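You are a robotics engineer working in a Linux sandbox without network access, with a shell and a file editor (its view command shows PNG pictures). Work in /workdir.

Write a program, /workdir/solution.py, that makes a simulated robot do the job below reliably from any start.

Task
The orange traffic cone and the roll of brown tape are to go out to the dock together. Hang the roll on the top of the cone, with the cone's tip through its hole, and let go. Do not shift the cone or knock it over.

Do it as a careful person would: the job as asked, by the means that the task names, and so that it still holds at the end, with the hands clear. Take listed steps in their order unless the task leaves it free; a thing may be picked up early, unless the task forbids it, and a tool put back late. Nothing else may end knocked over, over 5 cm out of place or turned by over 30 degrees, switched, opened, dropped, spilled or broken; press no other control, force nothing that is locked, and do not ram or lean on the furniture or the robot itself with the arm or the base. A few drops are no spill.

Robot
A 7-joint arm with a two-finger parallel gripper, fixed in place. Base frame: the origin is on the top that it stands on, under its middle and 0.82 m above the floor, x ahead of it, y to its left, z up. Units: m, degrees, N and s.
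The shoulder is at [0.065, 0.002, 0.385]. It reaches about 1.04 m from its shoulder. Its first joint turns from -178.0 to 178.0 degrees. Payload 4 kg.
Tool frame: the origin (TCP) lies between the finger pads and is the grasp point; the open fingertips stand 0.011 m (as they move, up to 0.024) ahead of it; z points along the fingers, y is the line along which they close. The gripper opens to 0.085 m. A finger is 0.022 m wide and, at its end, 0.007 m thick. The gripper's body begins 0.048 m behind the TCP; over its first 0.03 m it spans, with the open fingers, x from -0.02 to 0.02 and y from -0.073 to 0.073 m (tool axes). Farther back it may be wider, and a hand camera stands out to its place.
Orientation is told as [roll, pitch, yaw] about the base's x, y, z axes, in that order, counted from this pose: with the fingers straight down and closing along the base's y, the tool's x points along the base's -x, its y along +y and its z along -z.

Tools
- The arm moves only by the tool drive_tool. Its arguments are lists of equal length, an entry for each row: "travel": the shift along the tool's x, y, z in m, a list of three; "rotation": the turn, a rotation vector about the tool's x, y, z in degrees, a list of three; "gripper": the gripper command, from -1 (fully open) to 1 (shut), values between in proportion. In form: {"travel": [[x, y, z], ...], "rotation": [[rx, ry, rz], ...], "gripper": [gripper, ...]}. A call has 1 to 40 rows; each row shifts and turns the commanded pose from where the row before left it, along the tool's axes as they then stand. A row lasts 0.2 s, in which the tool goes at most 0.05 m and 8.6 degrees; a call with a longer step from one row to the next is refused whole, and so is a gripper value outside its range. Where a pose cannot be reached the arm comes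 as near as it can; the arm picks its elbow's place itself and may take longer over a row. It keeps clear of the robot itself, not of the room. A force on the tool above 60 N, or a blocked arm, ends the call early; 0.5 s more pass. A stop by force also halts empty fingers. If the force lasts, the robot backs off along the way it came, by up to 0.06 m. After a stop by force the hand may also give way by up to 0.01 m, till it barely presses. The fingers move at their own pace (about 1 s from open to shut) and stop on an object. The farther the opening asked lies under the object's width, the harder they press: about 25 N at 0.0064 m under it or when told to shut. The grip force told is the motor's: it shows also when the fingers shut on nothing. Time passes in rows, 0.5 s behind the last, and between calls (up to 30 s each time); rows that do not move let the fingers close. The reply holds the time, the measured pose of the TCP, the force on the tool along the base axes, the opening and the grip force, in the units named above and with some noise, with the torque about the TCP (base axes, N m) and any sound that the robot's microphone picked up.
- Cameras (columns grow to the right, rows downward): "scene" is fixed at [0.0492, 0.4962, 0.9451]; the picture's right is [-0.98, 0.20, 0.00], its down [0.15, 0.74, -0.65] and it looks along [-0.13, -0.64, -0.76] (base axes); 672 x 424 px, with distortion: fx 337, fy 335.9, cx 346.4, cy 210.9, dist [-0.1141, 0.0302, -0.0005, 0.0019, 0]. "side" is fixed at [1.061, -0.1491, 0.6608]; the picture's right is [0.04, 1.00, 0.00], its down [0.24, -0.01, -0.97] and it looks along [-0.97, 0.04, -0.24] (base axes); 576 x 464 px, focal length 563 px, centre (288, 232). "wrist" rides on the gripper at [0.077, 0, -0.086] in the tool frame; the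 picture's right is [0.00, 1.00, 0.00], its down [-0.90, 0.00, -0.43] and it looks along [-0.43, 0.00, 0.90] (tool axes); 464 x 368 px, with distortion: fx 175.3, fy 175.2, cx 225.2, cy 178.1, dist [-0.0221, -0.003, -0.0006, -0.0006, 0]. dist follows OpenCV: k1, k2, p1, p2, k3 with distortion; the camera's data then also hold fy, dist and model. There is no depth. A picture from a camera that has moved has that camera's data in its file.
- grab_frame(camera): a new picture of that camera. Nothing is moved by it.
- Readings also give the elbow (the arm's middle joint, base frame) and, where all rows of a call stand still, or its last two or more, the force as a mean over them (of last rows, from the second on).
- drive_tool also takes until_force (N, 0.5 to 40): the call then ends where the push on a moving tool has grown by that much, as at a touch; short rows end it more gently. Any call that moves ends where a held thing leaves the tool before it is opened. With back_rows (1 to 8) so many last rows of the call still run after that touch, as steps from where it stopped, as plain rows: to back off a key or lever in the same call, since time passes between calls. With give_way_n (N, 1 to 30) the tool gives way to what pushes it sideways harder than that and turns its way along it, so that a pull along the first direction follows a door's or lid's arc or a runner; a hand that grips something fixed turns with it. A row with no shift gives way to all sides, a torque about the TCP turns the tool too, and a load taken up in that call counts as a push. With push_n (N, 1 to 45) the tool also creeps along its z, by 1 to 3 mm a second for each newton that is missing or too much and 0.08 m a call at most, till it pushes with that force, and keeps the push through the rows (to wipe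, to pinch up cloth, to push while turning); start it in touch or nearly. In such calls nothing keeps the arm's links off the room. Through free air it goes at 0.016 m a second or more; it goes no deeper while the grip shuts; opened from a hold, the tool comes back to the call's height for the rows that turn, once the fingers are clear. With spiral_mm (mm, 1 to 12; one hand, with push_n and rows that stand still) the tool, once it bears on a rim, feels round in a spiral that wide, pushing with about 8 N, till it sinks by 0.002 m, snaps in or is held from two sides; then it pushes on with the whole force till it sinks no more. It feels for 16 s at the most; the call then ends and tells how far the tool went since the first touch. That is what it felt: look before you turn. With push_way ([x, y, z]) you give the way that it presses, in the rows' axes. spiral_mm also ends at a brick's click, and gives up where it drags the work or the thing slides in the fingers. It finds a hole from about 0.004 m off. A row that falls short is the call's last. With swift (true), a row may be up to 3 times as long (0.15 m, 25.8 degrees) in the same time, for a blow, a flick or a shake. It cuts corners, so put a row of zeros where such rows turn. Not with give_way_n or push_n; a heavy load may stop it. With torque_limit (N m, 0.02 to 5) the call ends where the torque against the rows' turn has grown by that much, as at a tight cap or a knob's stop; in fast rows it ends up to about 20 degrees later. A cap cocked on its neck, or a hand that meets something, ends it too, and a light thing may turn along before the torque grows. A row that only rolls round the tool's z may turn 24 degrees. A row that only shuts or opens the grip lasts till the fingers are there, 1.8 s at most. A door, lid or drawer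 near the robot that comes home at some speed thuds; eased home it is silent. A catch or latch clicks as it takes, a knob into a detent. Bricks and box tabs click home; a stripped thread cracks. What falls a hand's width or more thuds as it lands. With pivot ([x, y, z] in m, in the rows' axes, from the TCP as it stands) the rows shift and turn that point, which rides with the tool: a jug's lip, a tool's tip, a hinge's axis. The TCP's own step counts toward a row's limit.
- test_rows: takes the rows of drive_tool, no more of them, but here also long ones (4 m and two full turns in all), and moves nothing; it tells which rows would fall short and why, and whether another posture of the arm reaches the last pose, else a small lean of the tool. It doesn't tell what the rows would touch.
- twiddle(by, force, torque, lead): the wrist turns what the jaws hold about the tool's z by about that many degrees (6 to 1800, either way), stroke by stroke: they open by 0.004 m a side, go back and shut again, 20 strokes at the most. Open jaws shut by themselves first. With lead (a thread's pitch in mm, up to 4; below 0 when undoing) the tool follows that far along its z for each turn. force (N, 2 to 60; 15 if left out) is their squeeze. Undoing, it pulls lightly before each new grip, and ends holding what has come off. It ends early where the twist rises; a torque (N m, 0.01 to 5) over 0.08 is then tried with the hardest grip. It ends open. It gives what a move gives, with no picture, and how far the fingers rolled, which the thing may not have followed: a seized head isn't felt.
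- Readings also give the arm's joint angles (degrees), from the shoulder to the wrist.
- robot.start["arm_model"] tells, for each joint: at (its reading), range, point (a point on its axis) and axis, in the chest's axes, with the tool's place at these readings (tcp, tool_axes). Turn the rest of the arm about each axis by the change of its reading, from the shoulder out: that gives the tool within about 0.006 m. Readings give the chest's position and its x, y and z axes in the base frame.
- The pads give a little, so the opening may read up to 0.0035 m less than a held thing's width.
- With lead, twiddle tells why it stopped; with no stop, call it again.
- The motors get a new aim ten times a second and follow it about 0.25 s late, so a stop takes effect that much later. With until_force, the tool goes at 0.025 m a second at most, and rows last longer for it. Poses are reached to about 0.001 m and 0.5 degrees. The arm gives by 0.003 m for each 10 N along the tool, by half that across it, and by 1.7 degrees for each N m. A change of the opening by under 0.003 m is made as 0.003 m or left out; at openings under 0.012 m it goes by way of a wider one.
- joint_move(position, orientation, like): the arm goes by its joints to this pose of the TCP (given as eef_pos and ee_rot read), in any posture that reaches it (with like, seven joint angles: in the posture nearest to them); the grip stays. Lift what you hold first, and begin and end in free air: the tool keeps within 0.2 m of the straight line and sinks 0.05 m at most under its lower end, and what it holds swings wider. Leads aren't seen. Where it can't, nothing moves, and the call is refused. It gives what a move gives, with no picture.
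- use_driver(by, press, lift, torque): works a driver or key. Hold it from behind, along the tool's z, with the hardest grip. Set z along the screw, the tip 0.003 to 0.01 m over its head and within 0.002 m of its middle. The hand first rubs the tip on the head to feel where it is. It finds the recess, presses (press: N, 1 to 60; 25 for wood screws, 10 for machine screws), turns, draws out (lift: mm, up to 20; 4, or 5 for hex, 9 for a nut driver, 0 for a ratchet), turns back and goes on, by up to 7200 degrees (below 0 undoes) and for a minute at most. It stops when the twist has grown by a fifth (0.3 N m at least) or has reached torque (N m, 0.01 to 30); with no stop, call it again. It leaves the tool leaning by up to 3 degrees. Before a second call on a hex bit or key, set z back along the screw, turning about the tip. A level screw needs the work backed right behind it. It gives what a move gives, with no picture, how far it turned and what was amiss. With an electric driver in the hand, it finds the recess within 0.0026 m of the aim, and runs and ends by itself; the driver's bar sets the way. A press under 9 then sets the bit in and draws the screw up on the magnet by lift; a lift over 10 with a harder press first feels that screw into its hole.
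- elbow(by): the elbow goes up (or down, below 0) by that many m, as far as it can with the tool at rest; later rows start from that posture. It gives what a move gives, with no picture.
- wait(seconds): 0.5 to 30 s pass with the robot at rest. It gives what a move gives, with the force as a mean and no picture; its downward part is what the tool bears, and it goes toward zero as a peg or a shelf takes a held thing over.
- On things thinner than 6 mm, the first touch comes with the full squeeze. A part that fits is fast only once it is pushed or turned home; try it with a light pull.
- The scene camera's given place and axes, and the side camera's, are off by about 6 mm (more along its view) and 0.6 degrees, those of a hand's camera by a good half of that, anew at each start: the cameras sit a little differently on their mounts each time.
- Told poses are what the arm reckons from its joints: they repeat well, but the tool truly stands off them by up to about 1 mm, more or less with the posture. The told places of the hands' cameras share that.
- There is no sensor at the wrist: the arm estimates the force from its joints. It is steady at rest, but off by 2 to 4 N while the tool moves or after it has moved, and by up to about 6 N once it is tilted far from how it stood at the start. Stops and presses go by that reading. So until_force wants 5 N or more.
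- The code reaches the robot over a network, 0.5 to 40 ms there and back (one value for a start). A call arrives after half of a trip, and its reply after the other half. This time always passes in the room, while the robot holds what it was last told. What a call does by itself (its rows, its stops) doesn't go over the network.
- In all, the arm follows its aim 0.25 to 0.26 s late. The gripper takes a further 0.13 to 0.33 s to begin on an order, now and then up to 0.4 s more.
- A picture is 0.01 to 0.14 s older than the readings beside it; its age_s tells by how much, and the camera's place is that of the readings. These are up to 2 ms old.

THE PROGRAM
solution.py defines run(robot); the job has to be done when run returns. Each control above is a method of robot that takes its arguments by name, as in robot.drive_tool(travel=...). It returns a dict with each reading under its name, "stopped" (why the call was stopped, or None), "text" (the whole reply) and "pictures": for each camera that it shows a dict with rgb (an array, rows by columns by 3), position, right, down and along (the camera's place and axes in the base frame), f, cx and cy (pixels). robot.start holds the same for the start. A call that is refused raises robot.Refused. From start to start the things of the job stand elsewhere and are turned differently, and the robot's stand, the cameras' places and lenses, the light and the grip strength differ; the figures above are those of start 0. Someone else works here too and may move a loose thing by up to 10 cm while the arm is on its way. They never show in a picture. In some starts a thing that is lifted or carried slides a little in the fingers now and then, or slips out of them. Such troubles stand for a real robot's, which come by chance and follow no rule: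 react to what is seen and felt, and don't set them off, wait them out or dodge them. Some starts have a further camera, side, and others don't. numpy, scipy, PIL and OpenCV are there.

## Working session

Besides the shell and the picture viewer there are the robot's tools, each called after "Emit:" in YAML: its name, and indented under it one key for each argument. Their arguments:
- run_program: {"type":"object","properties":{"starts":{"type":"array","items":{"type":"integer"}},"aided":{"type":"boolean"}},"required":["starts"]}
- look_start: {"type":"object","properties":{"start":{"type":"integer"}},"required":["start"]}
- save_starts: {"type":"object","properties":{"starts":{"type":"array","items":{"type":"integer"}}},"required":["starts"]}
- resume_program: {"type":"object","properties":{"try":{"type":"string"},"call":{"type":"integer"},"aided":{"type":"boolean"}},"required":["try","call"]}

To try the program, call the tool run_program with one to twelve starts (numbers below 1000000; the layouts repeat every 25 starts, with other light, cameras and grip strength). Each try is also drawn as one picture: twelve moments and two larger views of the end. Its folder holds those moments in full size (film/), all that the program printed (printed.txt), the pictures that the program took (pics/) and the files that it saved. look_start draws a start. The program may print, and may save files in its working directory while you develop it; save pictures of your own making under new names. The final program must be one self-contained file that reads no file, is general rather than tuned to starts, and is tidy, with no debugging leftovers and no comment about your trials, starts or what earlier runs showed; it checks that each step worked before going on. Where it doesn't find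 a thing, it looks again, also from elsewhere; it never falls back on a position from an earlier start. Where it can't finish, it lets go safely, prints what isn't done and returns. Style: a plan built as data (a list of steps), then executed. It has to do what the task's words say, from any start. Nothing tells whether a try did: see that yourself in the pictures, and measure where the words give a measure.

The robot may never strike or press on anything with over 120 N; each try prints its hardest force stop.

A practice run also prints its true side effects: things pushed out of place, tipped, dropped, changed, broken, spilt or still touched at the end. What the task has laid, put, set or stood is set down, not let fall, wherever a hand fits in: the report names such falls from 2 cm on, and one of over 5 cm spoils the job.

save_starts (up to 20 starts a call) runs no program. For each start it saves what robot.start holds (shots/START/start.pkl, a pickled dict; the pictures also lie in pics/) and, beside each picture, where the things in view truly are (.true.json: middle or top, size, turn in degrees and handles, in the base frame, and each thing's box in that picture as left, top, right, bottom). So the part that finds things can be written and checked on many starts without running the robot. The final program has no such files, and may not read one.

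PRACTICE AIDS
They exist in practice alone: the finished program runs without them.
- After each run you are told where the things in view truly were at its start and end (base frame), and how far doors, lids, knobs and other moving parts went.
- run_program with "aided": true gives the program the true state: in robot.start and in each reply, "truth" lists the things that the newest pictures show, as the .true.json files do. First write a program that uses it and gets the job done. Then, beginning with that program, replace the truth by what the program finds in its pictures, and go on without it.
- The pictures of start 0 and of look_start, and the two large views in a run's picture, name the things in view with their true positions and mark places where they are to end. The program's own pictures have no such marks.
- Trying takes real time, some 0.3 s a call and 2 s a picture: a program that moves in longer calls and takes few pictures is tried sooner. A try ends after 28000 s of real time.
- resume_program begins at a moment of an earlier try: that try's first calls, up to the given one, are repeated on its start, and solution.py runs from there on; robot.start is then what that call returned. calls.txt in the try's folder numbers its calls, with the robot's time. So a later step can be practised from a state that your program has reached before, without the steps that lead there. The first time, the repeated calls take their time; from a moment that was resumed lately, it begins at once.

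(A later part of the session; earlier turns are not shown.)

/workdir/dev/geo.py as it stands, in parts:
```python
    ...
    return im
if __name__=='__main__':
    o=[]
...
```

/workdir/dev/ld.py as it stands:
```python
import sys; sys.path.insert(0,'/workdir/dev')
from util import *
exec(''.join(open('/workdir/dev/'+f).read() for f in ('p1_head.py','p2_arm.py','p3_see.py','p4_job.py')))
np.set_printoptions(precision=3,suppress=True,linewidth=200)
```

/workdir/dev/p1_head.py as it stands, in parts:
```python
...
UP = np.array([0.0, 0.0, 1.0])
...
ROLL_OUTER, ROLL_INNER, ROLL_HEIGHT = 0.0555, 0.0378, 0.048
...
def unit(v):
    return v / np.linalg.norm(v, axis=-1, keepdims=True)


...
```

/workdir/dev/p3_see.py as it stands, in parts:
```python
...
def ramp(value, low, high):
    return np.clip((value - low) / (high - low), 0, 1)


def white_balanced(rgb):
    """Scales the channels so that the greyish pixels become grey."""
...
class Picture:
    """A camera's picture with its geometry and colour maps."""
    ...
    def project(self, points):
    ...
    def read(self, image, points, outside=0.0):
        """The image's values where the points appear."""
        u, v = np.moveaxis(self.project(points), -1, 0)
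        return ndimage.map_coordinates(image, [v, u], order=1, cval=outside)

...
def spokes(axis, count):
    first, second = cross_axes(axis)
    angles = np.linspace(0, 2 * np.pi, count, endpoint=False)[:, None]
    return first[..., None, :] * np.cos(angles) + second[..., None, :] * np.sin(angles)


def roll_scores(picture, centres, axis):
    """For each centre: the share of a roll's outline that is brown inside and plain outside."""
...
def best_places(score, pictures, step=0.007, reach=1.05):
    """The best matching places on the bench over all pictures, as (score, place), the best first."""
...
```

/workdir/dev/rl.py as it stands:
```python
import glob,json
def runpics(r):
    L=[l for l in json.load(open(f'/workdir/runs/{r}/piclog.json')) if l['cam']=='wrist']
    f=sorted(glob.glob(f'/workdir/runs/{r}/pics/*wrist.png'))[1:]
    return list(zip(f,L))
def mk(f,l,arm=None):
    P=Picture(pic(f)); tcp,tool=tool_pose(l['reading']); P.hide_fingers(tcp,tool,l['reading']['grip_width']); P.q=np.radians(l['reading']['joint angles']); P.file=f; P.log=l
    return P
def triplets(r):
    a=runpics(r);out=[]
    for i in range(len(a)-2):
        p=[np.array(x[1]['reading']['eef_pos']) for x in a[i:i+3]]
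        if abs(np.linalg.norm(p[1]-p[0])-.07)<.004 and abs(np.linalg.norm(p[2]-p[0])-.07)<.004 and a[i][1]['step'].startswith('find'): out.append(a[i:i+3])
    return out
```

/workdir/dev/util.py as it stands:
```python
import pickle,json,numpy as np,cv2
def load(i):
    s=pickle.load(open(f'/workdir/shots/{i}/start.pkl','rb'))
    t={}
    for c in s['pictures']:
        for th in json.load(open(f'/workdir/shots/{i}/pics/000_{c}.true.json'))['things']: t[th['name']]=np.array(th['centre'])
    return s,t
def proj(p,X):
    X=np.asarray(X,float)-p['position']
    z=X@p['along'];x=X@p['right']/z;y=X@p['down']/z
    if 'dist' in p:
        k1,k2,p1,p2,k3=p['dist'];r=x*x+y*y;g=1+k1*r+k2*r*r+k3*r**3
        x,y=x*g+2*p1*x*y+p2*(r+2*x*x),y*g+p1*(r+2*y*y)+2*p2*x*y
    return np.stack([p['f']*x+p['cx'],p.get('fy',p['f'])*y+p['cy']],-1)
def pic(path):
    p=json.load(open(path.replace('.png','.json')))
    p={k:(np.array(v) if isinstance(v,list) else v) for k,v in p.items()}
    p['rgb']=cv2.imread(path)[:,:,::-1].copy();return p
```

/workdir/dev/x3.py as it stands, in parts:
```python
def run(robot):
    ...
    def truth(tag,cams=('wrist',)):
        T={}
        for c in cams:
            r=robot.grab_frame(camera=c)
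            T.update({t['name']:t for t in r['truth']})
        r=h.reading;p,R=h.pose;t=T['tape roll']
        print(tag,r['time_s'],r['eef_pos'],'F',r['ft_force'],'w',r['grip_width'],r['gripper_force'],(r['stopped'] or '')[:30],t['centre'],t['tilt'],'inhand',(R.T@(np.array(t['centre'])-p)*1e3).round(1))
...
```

View /tmp/a.png

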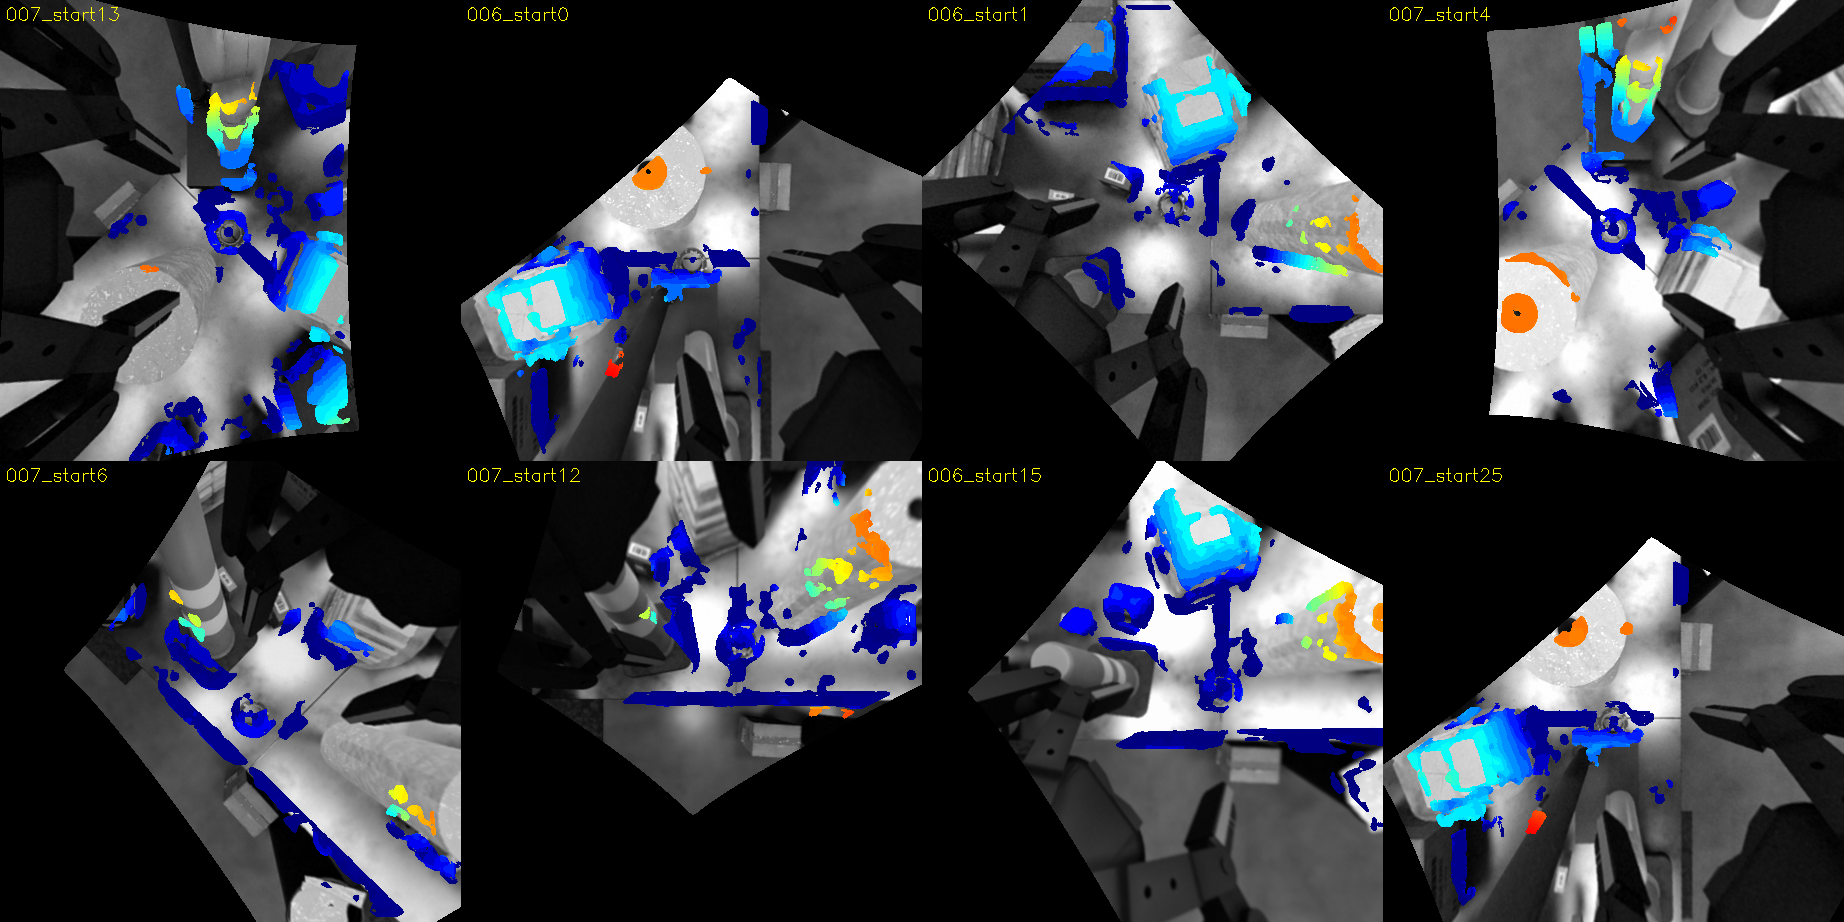

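```bash
cd /workdir && cat > /tmp/st.py <<'E'
exec(open('/workdir/dev/ld.py').read());exec(open('/workdir/dev/rl.py').read())
import time,sys
W=float(sys.argv[1]);TH=float(sys.argv[2]);MG=float(sys.argv[3]);S1=float(sys.argv[4]);S2=float(sys.argv[5]);EPS=float(sys.argv[6])
def raised_points(pictures, step=0.004, half=230):
    eye=pictures[0].position
    line=np.arange(-half,half+1)*step
    corner=eye[:2]+line[0]
    bench=np.stack(np.meshgrid(eye[0]+line,eye[1]+line,[0.0]),-1)[:,:,0]
    def box(a): return cv2.GaussianBlur(a,(0,0),W)
    flats=[]
    for p in pictures:
        g=cv2.GaussianBlur(np.log(p.grey+20),(0,0),S1)
        g=g-cv2.GaussianBlur(g,(0,0),S2)
        g=g/np.sqrt(cv2.GaussianBlur(g*g,(0,0),3)+EPS**2)
        flats.append(np.dstack([p.read(g,bench),1-p.read(p.hidden,bench,outside=1.0)]).astype(np.float32))
    ref,refok=cv2.split(flats[0])
    heights=eye[2]*(1-1/np.arange(0.85,3.6,0.04))
    vol=[]
    for h in heights:
        num=den=cnt=0
        for p,flat in zip(pictures[1:],flats[1:]):
            k0=1-h/eye[2];kj=p.position[2]/(p.position[2]-h)
            shift=(p.position[:2]+(eye[:2]+(corner-eye[:2])*k0-p.position[:2])*kj-corner)/step
            o,ok=cv2.split(cv2.warpAffine(flat,np.c_[np.eye(2)*k0*kj,shift],ref.shape,flags=cv2.INTER_LINEAR|cv2.WARP_INVERSE_MAP))
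            ok=ok*refok
            num=num+2*ok*ref*o;den=den+ok*(ref*ref+o*o)
        vol.append(box(num)/(box(den)+0.4))
    vol=np.array(vol)
    best=vol.argmax(0);peak=vol.max(0)
    rival=np.where(np.abs(np.arange(len(heights))[:,None,None]-best)>4,vol,0).max(0)
    ok=(peak>TH)&(rival<peak-MG)&(refok>.5)
    same=ok&(ndimage.maximum_filter(best,3)-ndimage.minimum_filter(best,3)<=2)
    lab,n=ndimage.label(same);sz=np.bincount(lab.ravel());same&=sz[lab]>80
    H=heights[best]
    pts=eye+(bench-eye)*(1-H/eye[2])[...,None]
    return pts,same,H,bench
if __name__=='__main__':
  rows=[]
  for r,k in [('007_start13',0),('006_start0',-1),('006_start1',0),('007_start4',0),('007_start6',0),('007_start12',0),('006_start15',0),('007_start25',0)]:
    T=triplets(r)[k];ps=[mk(*x) for x in T]
    t=time.time();pts,ok,H,bench=raised_points(ps);print(r,time.time()-t,ok.sum())
    g=np.dstack([ps[0].read(ps[0].grey,bench)]*3).clip(0,255).astype(np.uint8)
    col=cv2.applyColorMap((np.clip(H/0.45,0,1)*255).astype(np.uint8),cv2.COLORMAP_JET)
    g[ok]=col[ok];g=g[::-1].copy();cv2.putText(g,r,(5,20),0,.6,(0,255,255));rows.append(g)
  cv2.imwrite('/tmp/a.png',np.vstack([np.hstack(rows[:4]),np.hstack(rows[4:])]))
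E
python3 /tmp/st.py 6 0.4 0.12 0.9 2.5 0.004
```

```text
007_start13 0.8739709854125977 52750
006_start0 0.6410512924194336 46727
006_start1 0.6219632625579834 55590
007_start4 0.8048319816589355 43866
007_start6 0.6033353805541992 43579
007_start12 0.5905227661132812 49020
006_start15 0.7724490165710449 61145
007_start25 0.5846102237701416 40623
```

View /tmp/a.png

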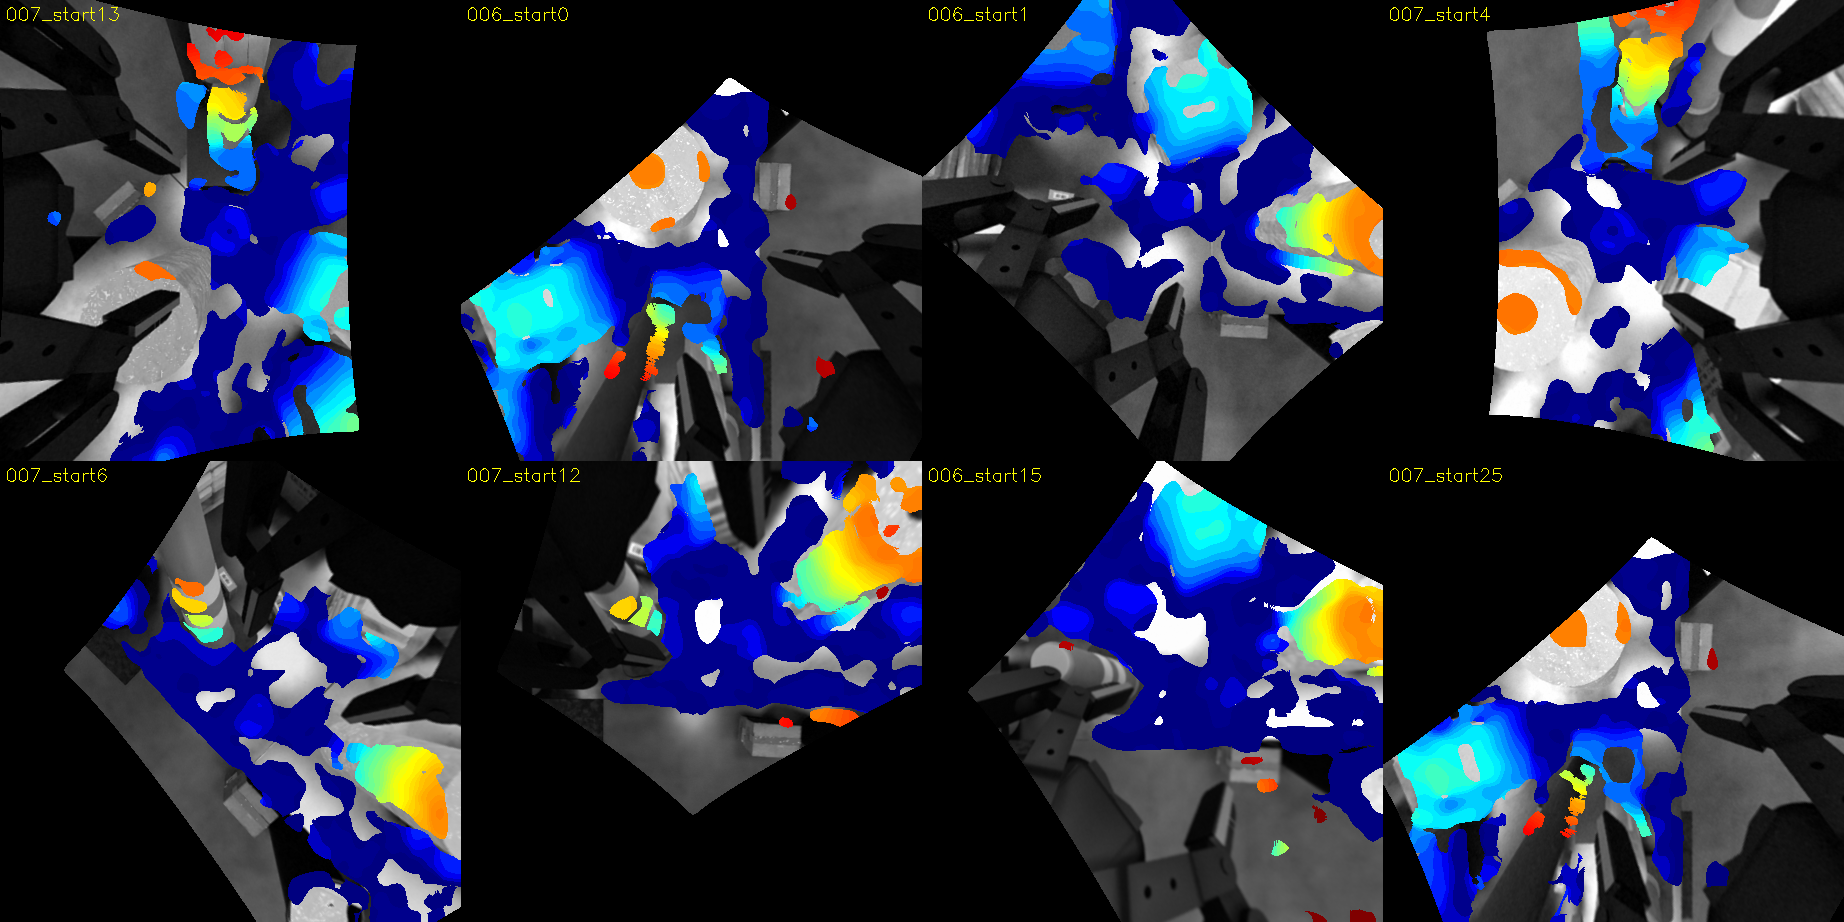

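```bash
cd /workdir && cat > /tmp/q.py <<'E'
exec(open('/workdir/dev/ld.py').read());exec(open('/workdir/dev/rl.py').read())
rows=[]
for r in ('007_start12','006_start15','006_start1','007_start6'):
    row=[]
    for T in (triplets(r)*4)[:4]:
        f,l=T[0];P=mk(f,l)
        tr=[t for t in l['truth'] if t['name']=='tape roll']
        c=np.array(tr[0]['centre']) if tr else np.array([.7,.1,.024])
        u,v=P.project(c).astype(int);u=np.clip(u,30,430);v=np.clip(v,30,330)
        sl=np.s_[v-30:v+30,u-30:u+30]
        a=[pic(f)['rgb'][sl][...,::-1]]+[np.dstack([np.clip(m[sl]*255,0,255).astype(np.uint8)]*3) for m in (P.warmth*4,P.brown)]
        im=cv2.resize(np.hstack(a),None,fx=2.5,fy=2.5,interpolation=cv2.INTER_NEAREST)
        cv2.putText(im,'%.2f'%roll_scores(P,c[None],UP)[0],(155,20),0,.6,(0,255,255));row.append(im)
    rows.append(np.hstack(row))
cv2.imwrite('/tmp/a.png',np.vstack(rows))
E
python3 /tmp/q.py
```

```text
(no output)
```

View /tmp/a.png

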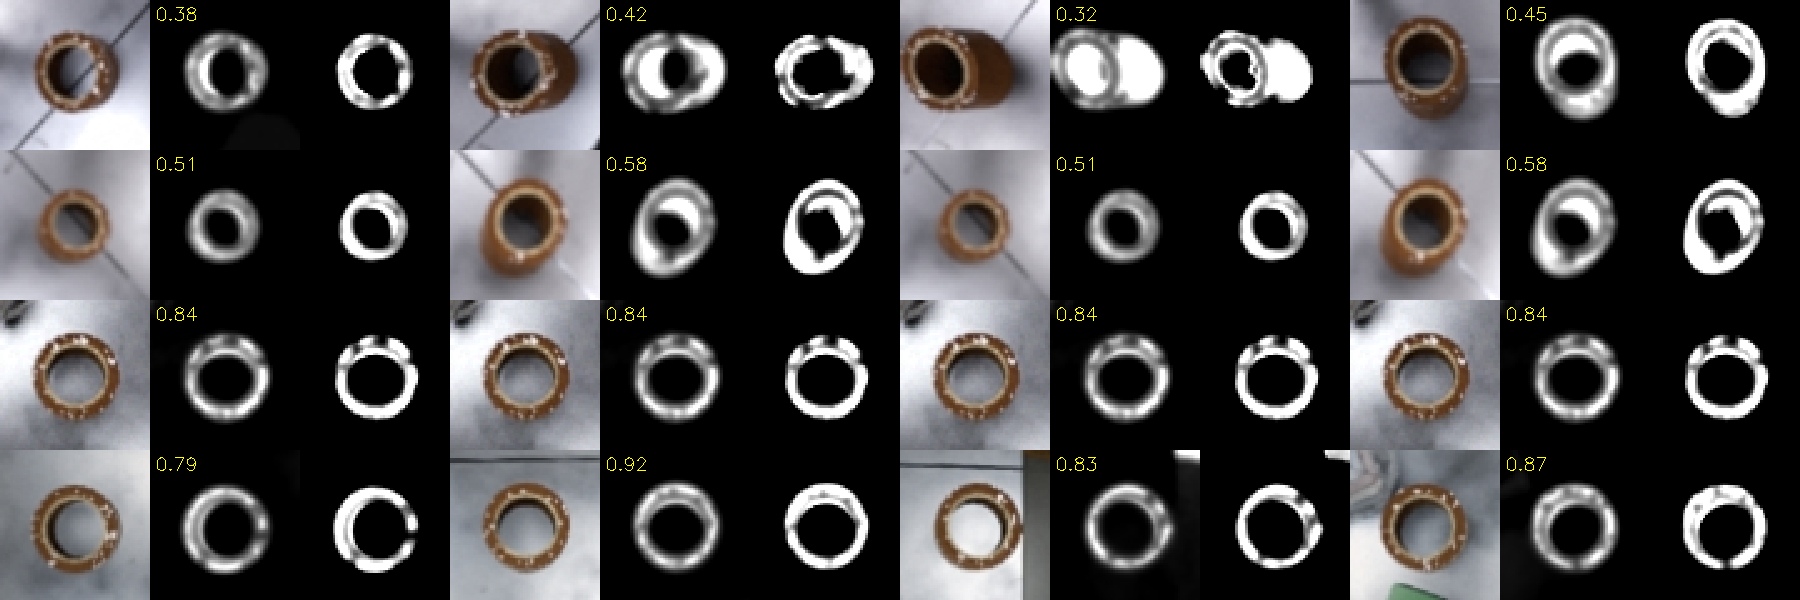

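```bash
cd /workdir && cat > /tmp/tune.py <<'E'
exec(open('/workdir/dev/ld.py').read());exec(open('/workdir/dev/rl.py').read())
import os,itertools,sys
sets=[]
for i in range(0,35,2):
    s,t=load(i); sets.append((f's{i}',[Picture(p) for p in s['pictures'].values()],[p['rgb'] for p in s['pictures'].values()],t['tape roll']))
for r in sorted(os.listdir('runs')):
    if r[:3] in('006','007'):
        for k,T in enumerate(triplets(r)):
            tr=[t for _,l in T for t in l['truth'] if t['name']=='tape roll']
            sets.append((r[4:]+f'.{k}',[mk(*x) for x in T],[pic(x[0])['rgb'] for x in T],np.array(tr[0]['centre']) if tr else None))
def recolour(P,rgb,w0,w1,h0,h1,blur):
    r,g,b=cv2.split(cv2.GaussianBlur(white_balanced(rgb),(0,0),blur))
    warmth=(r-b)/(r+g+b+15);hue=(g-b)/np.maximum(r-b,1)
    P.warm=ramp(warmth,w0,w1);P.brown=P.warm*ramp(hue,h0,h1)*ramp(hue,0.64,0.53)
def sc(picture,centres,axis,a,b,c):
    scores = np.zeros(len(centres))
    likely = picture.read(ndimage.maximum_filter(picture.brown, 41), centres) > 0.5
    rays = centres[likely] - picture.position
    px=np.linalg.norm(rays,axis=1)[:,None,None]/picture.focal[0]
    outward = spokes(unit(rays), 20)
    along = (outward @ axis)[..., None]
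    rim = (centres[likely, None] + ROLL_OUTER * unit(outward - along * axis) + ROLL_HEIGHT / 2 * np.clip(8 * along, -1, 1) * axis)
    inside = picture.read(picture.brown, rim - (a+c*px) * outward)
    outside = picture.read(picture.warm, rim + b * outward, outside=1.0)
    scores[likely] = (inside * (1 - outside)).mean(1)
    return scores
for name,(w0,w1,h0,h1,blur,a,b,c) in dict(old=(.06,.16,.31,.39,1.,.007,.009,0),A=(.05,.12,.31,.39,1.,.009,.008,0),B=(.05,.12,.26,.34,1.,.009,.008,0),C=(.05,.12,.26,.34,1.,.006,.008,1.2),D=(.04,.10,.26,.34,1.,.006,.008,1.2)).items():
    out=[]
    for n,ps,rgbs,t in sets:
        for P,rgb in zip(ps,rgbs): recolour(P,rgb,w0,w1,h0,h1,blur)
        pk=best_places(lambda P,pl: sc(P,np.c_[pl,np.full(len(pl),.024)],UP,a,b,c),ps)
        good=[s for s,p in pk if t is not None and np.linalg.norm(p-t[:2])<.04];bad=[s for s,p in pk if t is None or np.linalg.norm(p-t[:2])>=.04]
        out.append((n,max(good+[0]),max(bad+[0])))
    print(name,' '.join('%s %.2f/%.2f'%o for o in out),flush=True)
E
time python3 /tmp/tune.py
```

```text
old s0 0.74/0.50 s2 0.91/0.42 s4 1.28/0.49 s6 1.25/0.58 s8 1.12/0.44 s10 1.19/0.48 s12 1.11/0.43 s14 0.95/0.42 s16 1.37/0.42 s18 1.42/0.45 s20 1.41/0.39 s22 1.17/0.45 s24 1.21/0.70 s26 1.48/0.50 s28 1.22/0.45 s30 1.17/0.49 s32 1.16/0.39 s34 1.19/0.48 start0.0 1.47/0.45 start1.0 1.27/0.41 start15.0 0.88/0.51 start15.1 1.09/0.44 start12.0 0.75/0.44 start12.1 0.71/0.52 start12.2 0.61/0.61 start12.3 1.03/0.51 start12.4 0.00/0.51 start12.5 1.51/0.56 start13.0 1.54/0.55 start25.0 1.33/0.42 start4.0 1.40/0.62 start6.0 1.32/0.46 start6.1 1.37/0.40 start6.2 1.22/0.47 start6.3 1.30/0.56
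A s0 0.86/0.49 s2 1.03/0.46 s4 1.41/0.51 s6 1.38/0.61 s8 1.23/0.42 s10 1.28/0.52 s12 1.23/0.42 s14 1.04/0.45 s16 1.44/0.42 s18 1.55/0.47 s20 1.48/0.41 s22 1.37/0.45 s24 1.22/0.72 s26 1.52/0.50 s28 1.38/0.47 s30 1.19/0.60 s32 1.22/0.40 s34 1.37/0.61 start0.0 1.52/0.52 start1.0 1.50/0.40 start15.0 1.41/0.52 start15.1 1.48/0.46 start12.0 1.12/0.47 start12.1 0.93/0.53 start12.2 0.78/0.61 start12.3 1.34/0.52 start12.4 0.00/0.55 start12.5 1.61/0.56 start13.0 1.60/0.53 start25.0 1.41/0.44 start4.0 1.57/0.60 start6.0 1.54/0.47 start6.1 1.57/0.41 start6.2 1.48/0.48 start6.3 1.55/0.56
B s0 0.96/0.49 s2 1.12/0.47 s4 1.42/0.52 s6 1.38/0.61 s8 1.34/0.45 s10 1.29/0.55 s12 1.31/0.51 s14 1.12/0.45 s16 1.45/0.52 s18 1.55/0.60 s20 1.48/0.51 s22 1.41/0.53 s24 1.27/0.72 s26 1.53/0.56 s28 1.39/0.59 s30 1.21/0.60 s32 1.33/0.45 s34 1.42/0.67 start0.0 1.53/0.60 start1.0 1.53/0.62 start15.0 1.45/0.54 start15.1 1.53/0.46 start12.0 1.33/0.48 start12.1 1.22/0.53 start12.2 0.99/0.61 start12.3 1.57/0.53 start12.4 0.00/0.59 start12.5 1.63/0.57 start13.0 1.60/0.53 start25.0 1.45/0.49 start4.0 1.57/0.62 start6.0 1.55/0.54 start6.1 1.57/0.54 start6.2 1.49/0.51 start6.3 1.55/0.61
C s0 0.97/0.51 s2 1.25/0.60 s4 1.42/0.55 s6 1.40/0.66 s8 1.43/0.48 s10 1.37/0.57 s12 1.35/0.52 s14 1.13/0.51 s16 1.46/0.52 s18 1.57/0.62 s20 1.51/0.52 s22 1.47/0.54 s24 1.33/0.75 s26 1.55/0.59 s28 1.47/0.61 s30 1.24/0.72 s32 1.38/0.47 s34 1.48/0.75 start0.0 1.53/0.67 start1.0 1.54/0.67 start15.0 1.56/0.59 start15.1 1.60/0.50 start12.0 1.45/0.49 start12.1 1.38/0.55 start12.2 1.20/0.64 start12.3 1.63/0.59 start12.4 0.00/0.64 start12.5 1.64/0.61 start13.0 1.60/0.59 start25.0 1.46/0.57 start4.0 1.56/0.70 start6.0 1.56/0.57 start6.1 1.58/0.58 start6.2 1.49/0.53 start6.3 1.57/0.65
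D s0 0.99/0.48 s2 1.29/0.62 s4 1.44/0.55 s6 1.41/0.65 s8 1.44/0.48 s10 1.42/0.57 s12 1.37/0.52 s14 1.13/0.49 s16 1.46/0.48 s18 1.58/0.60 s20 1.50/0.51 s22 1.52/0.53 s24 1.34/0.69 s26 1.54/0.58 s28 1.50/0.59 s30 1.25/0.69 s32 1.40/0.48 s34 1.51/0.74 start0.0 1.52/0.69 start1.0 1.58/0.64 start15.0 1.62/0.56 start15.1 1.62/0.49 start12.0 1.54/0.48 start12.1 1.43/0.55 start12.2 1.22/0.62 start12.3 1.65/0.58 start12.4 0.00/0.64 start12.5 1.63/0.61 start13.0 1.60/0.58 start25.0 1.46/0.57 start4.0 1.60/0.69 start6.0 1.62/0.55 start6.1 1.61/0.56 start6.2 1.57/0.51 start6.3 1.62/0.64
real	0m57.585s
user	1m32.606s
sys	0m6.507s
```

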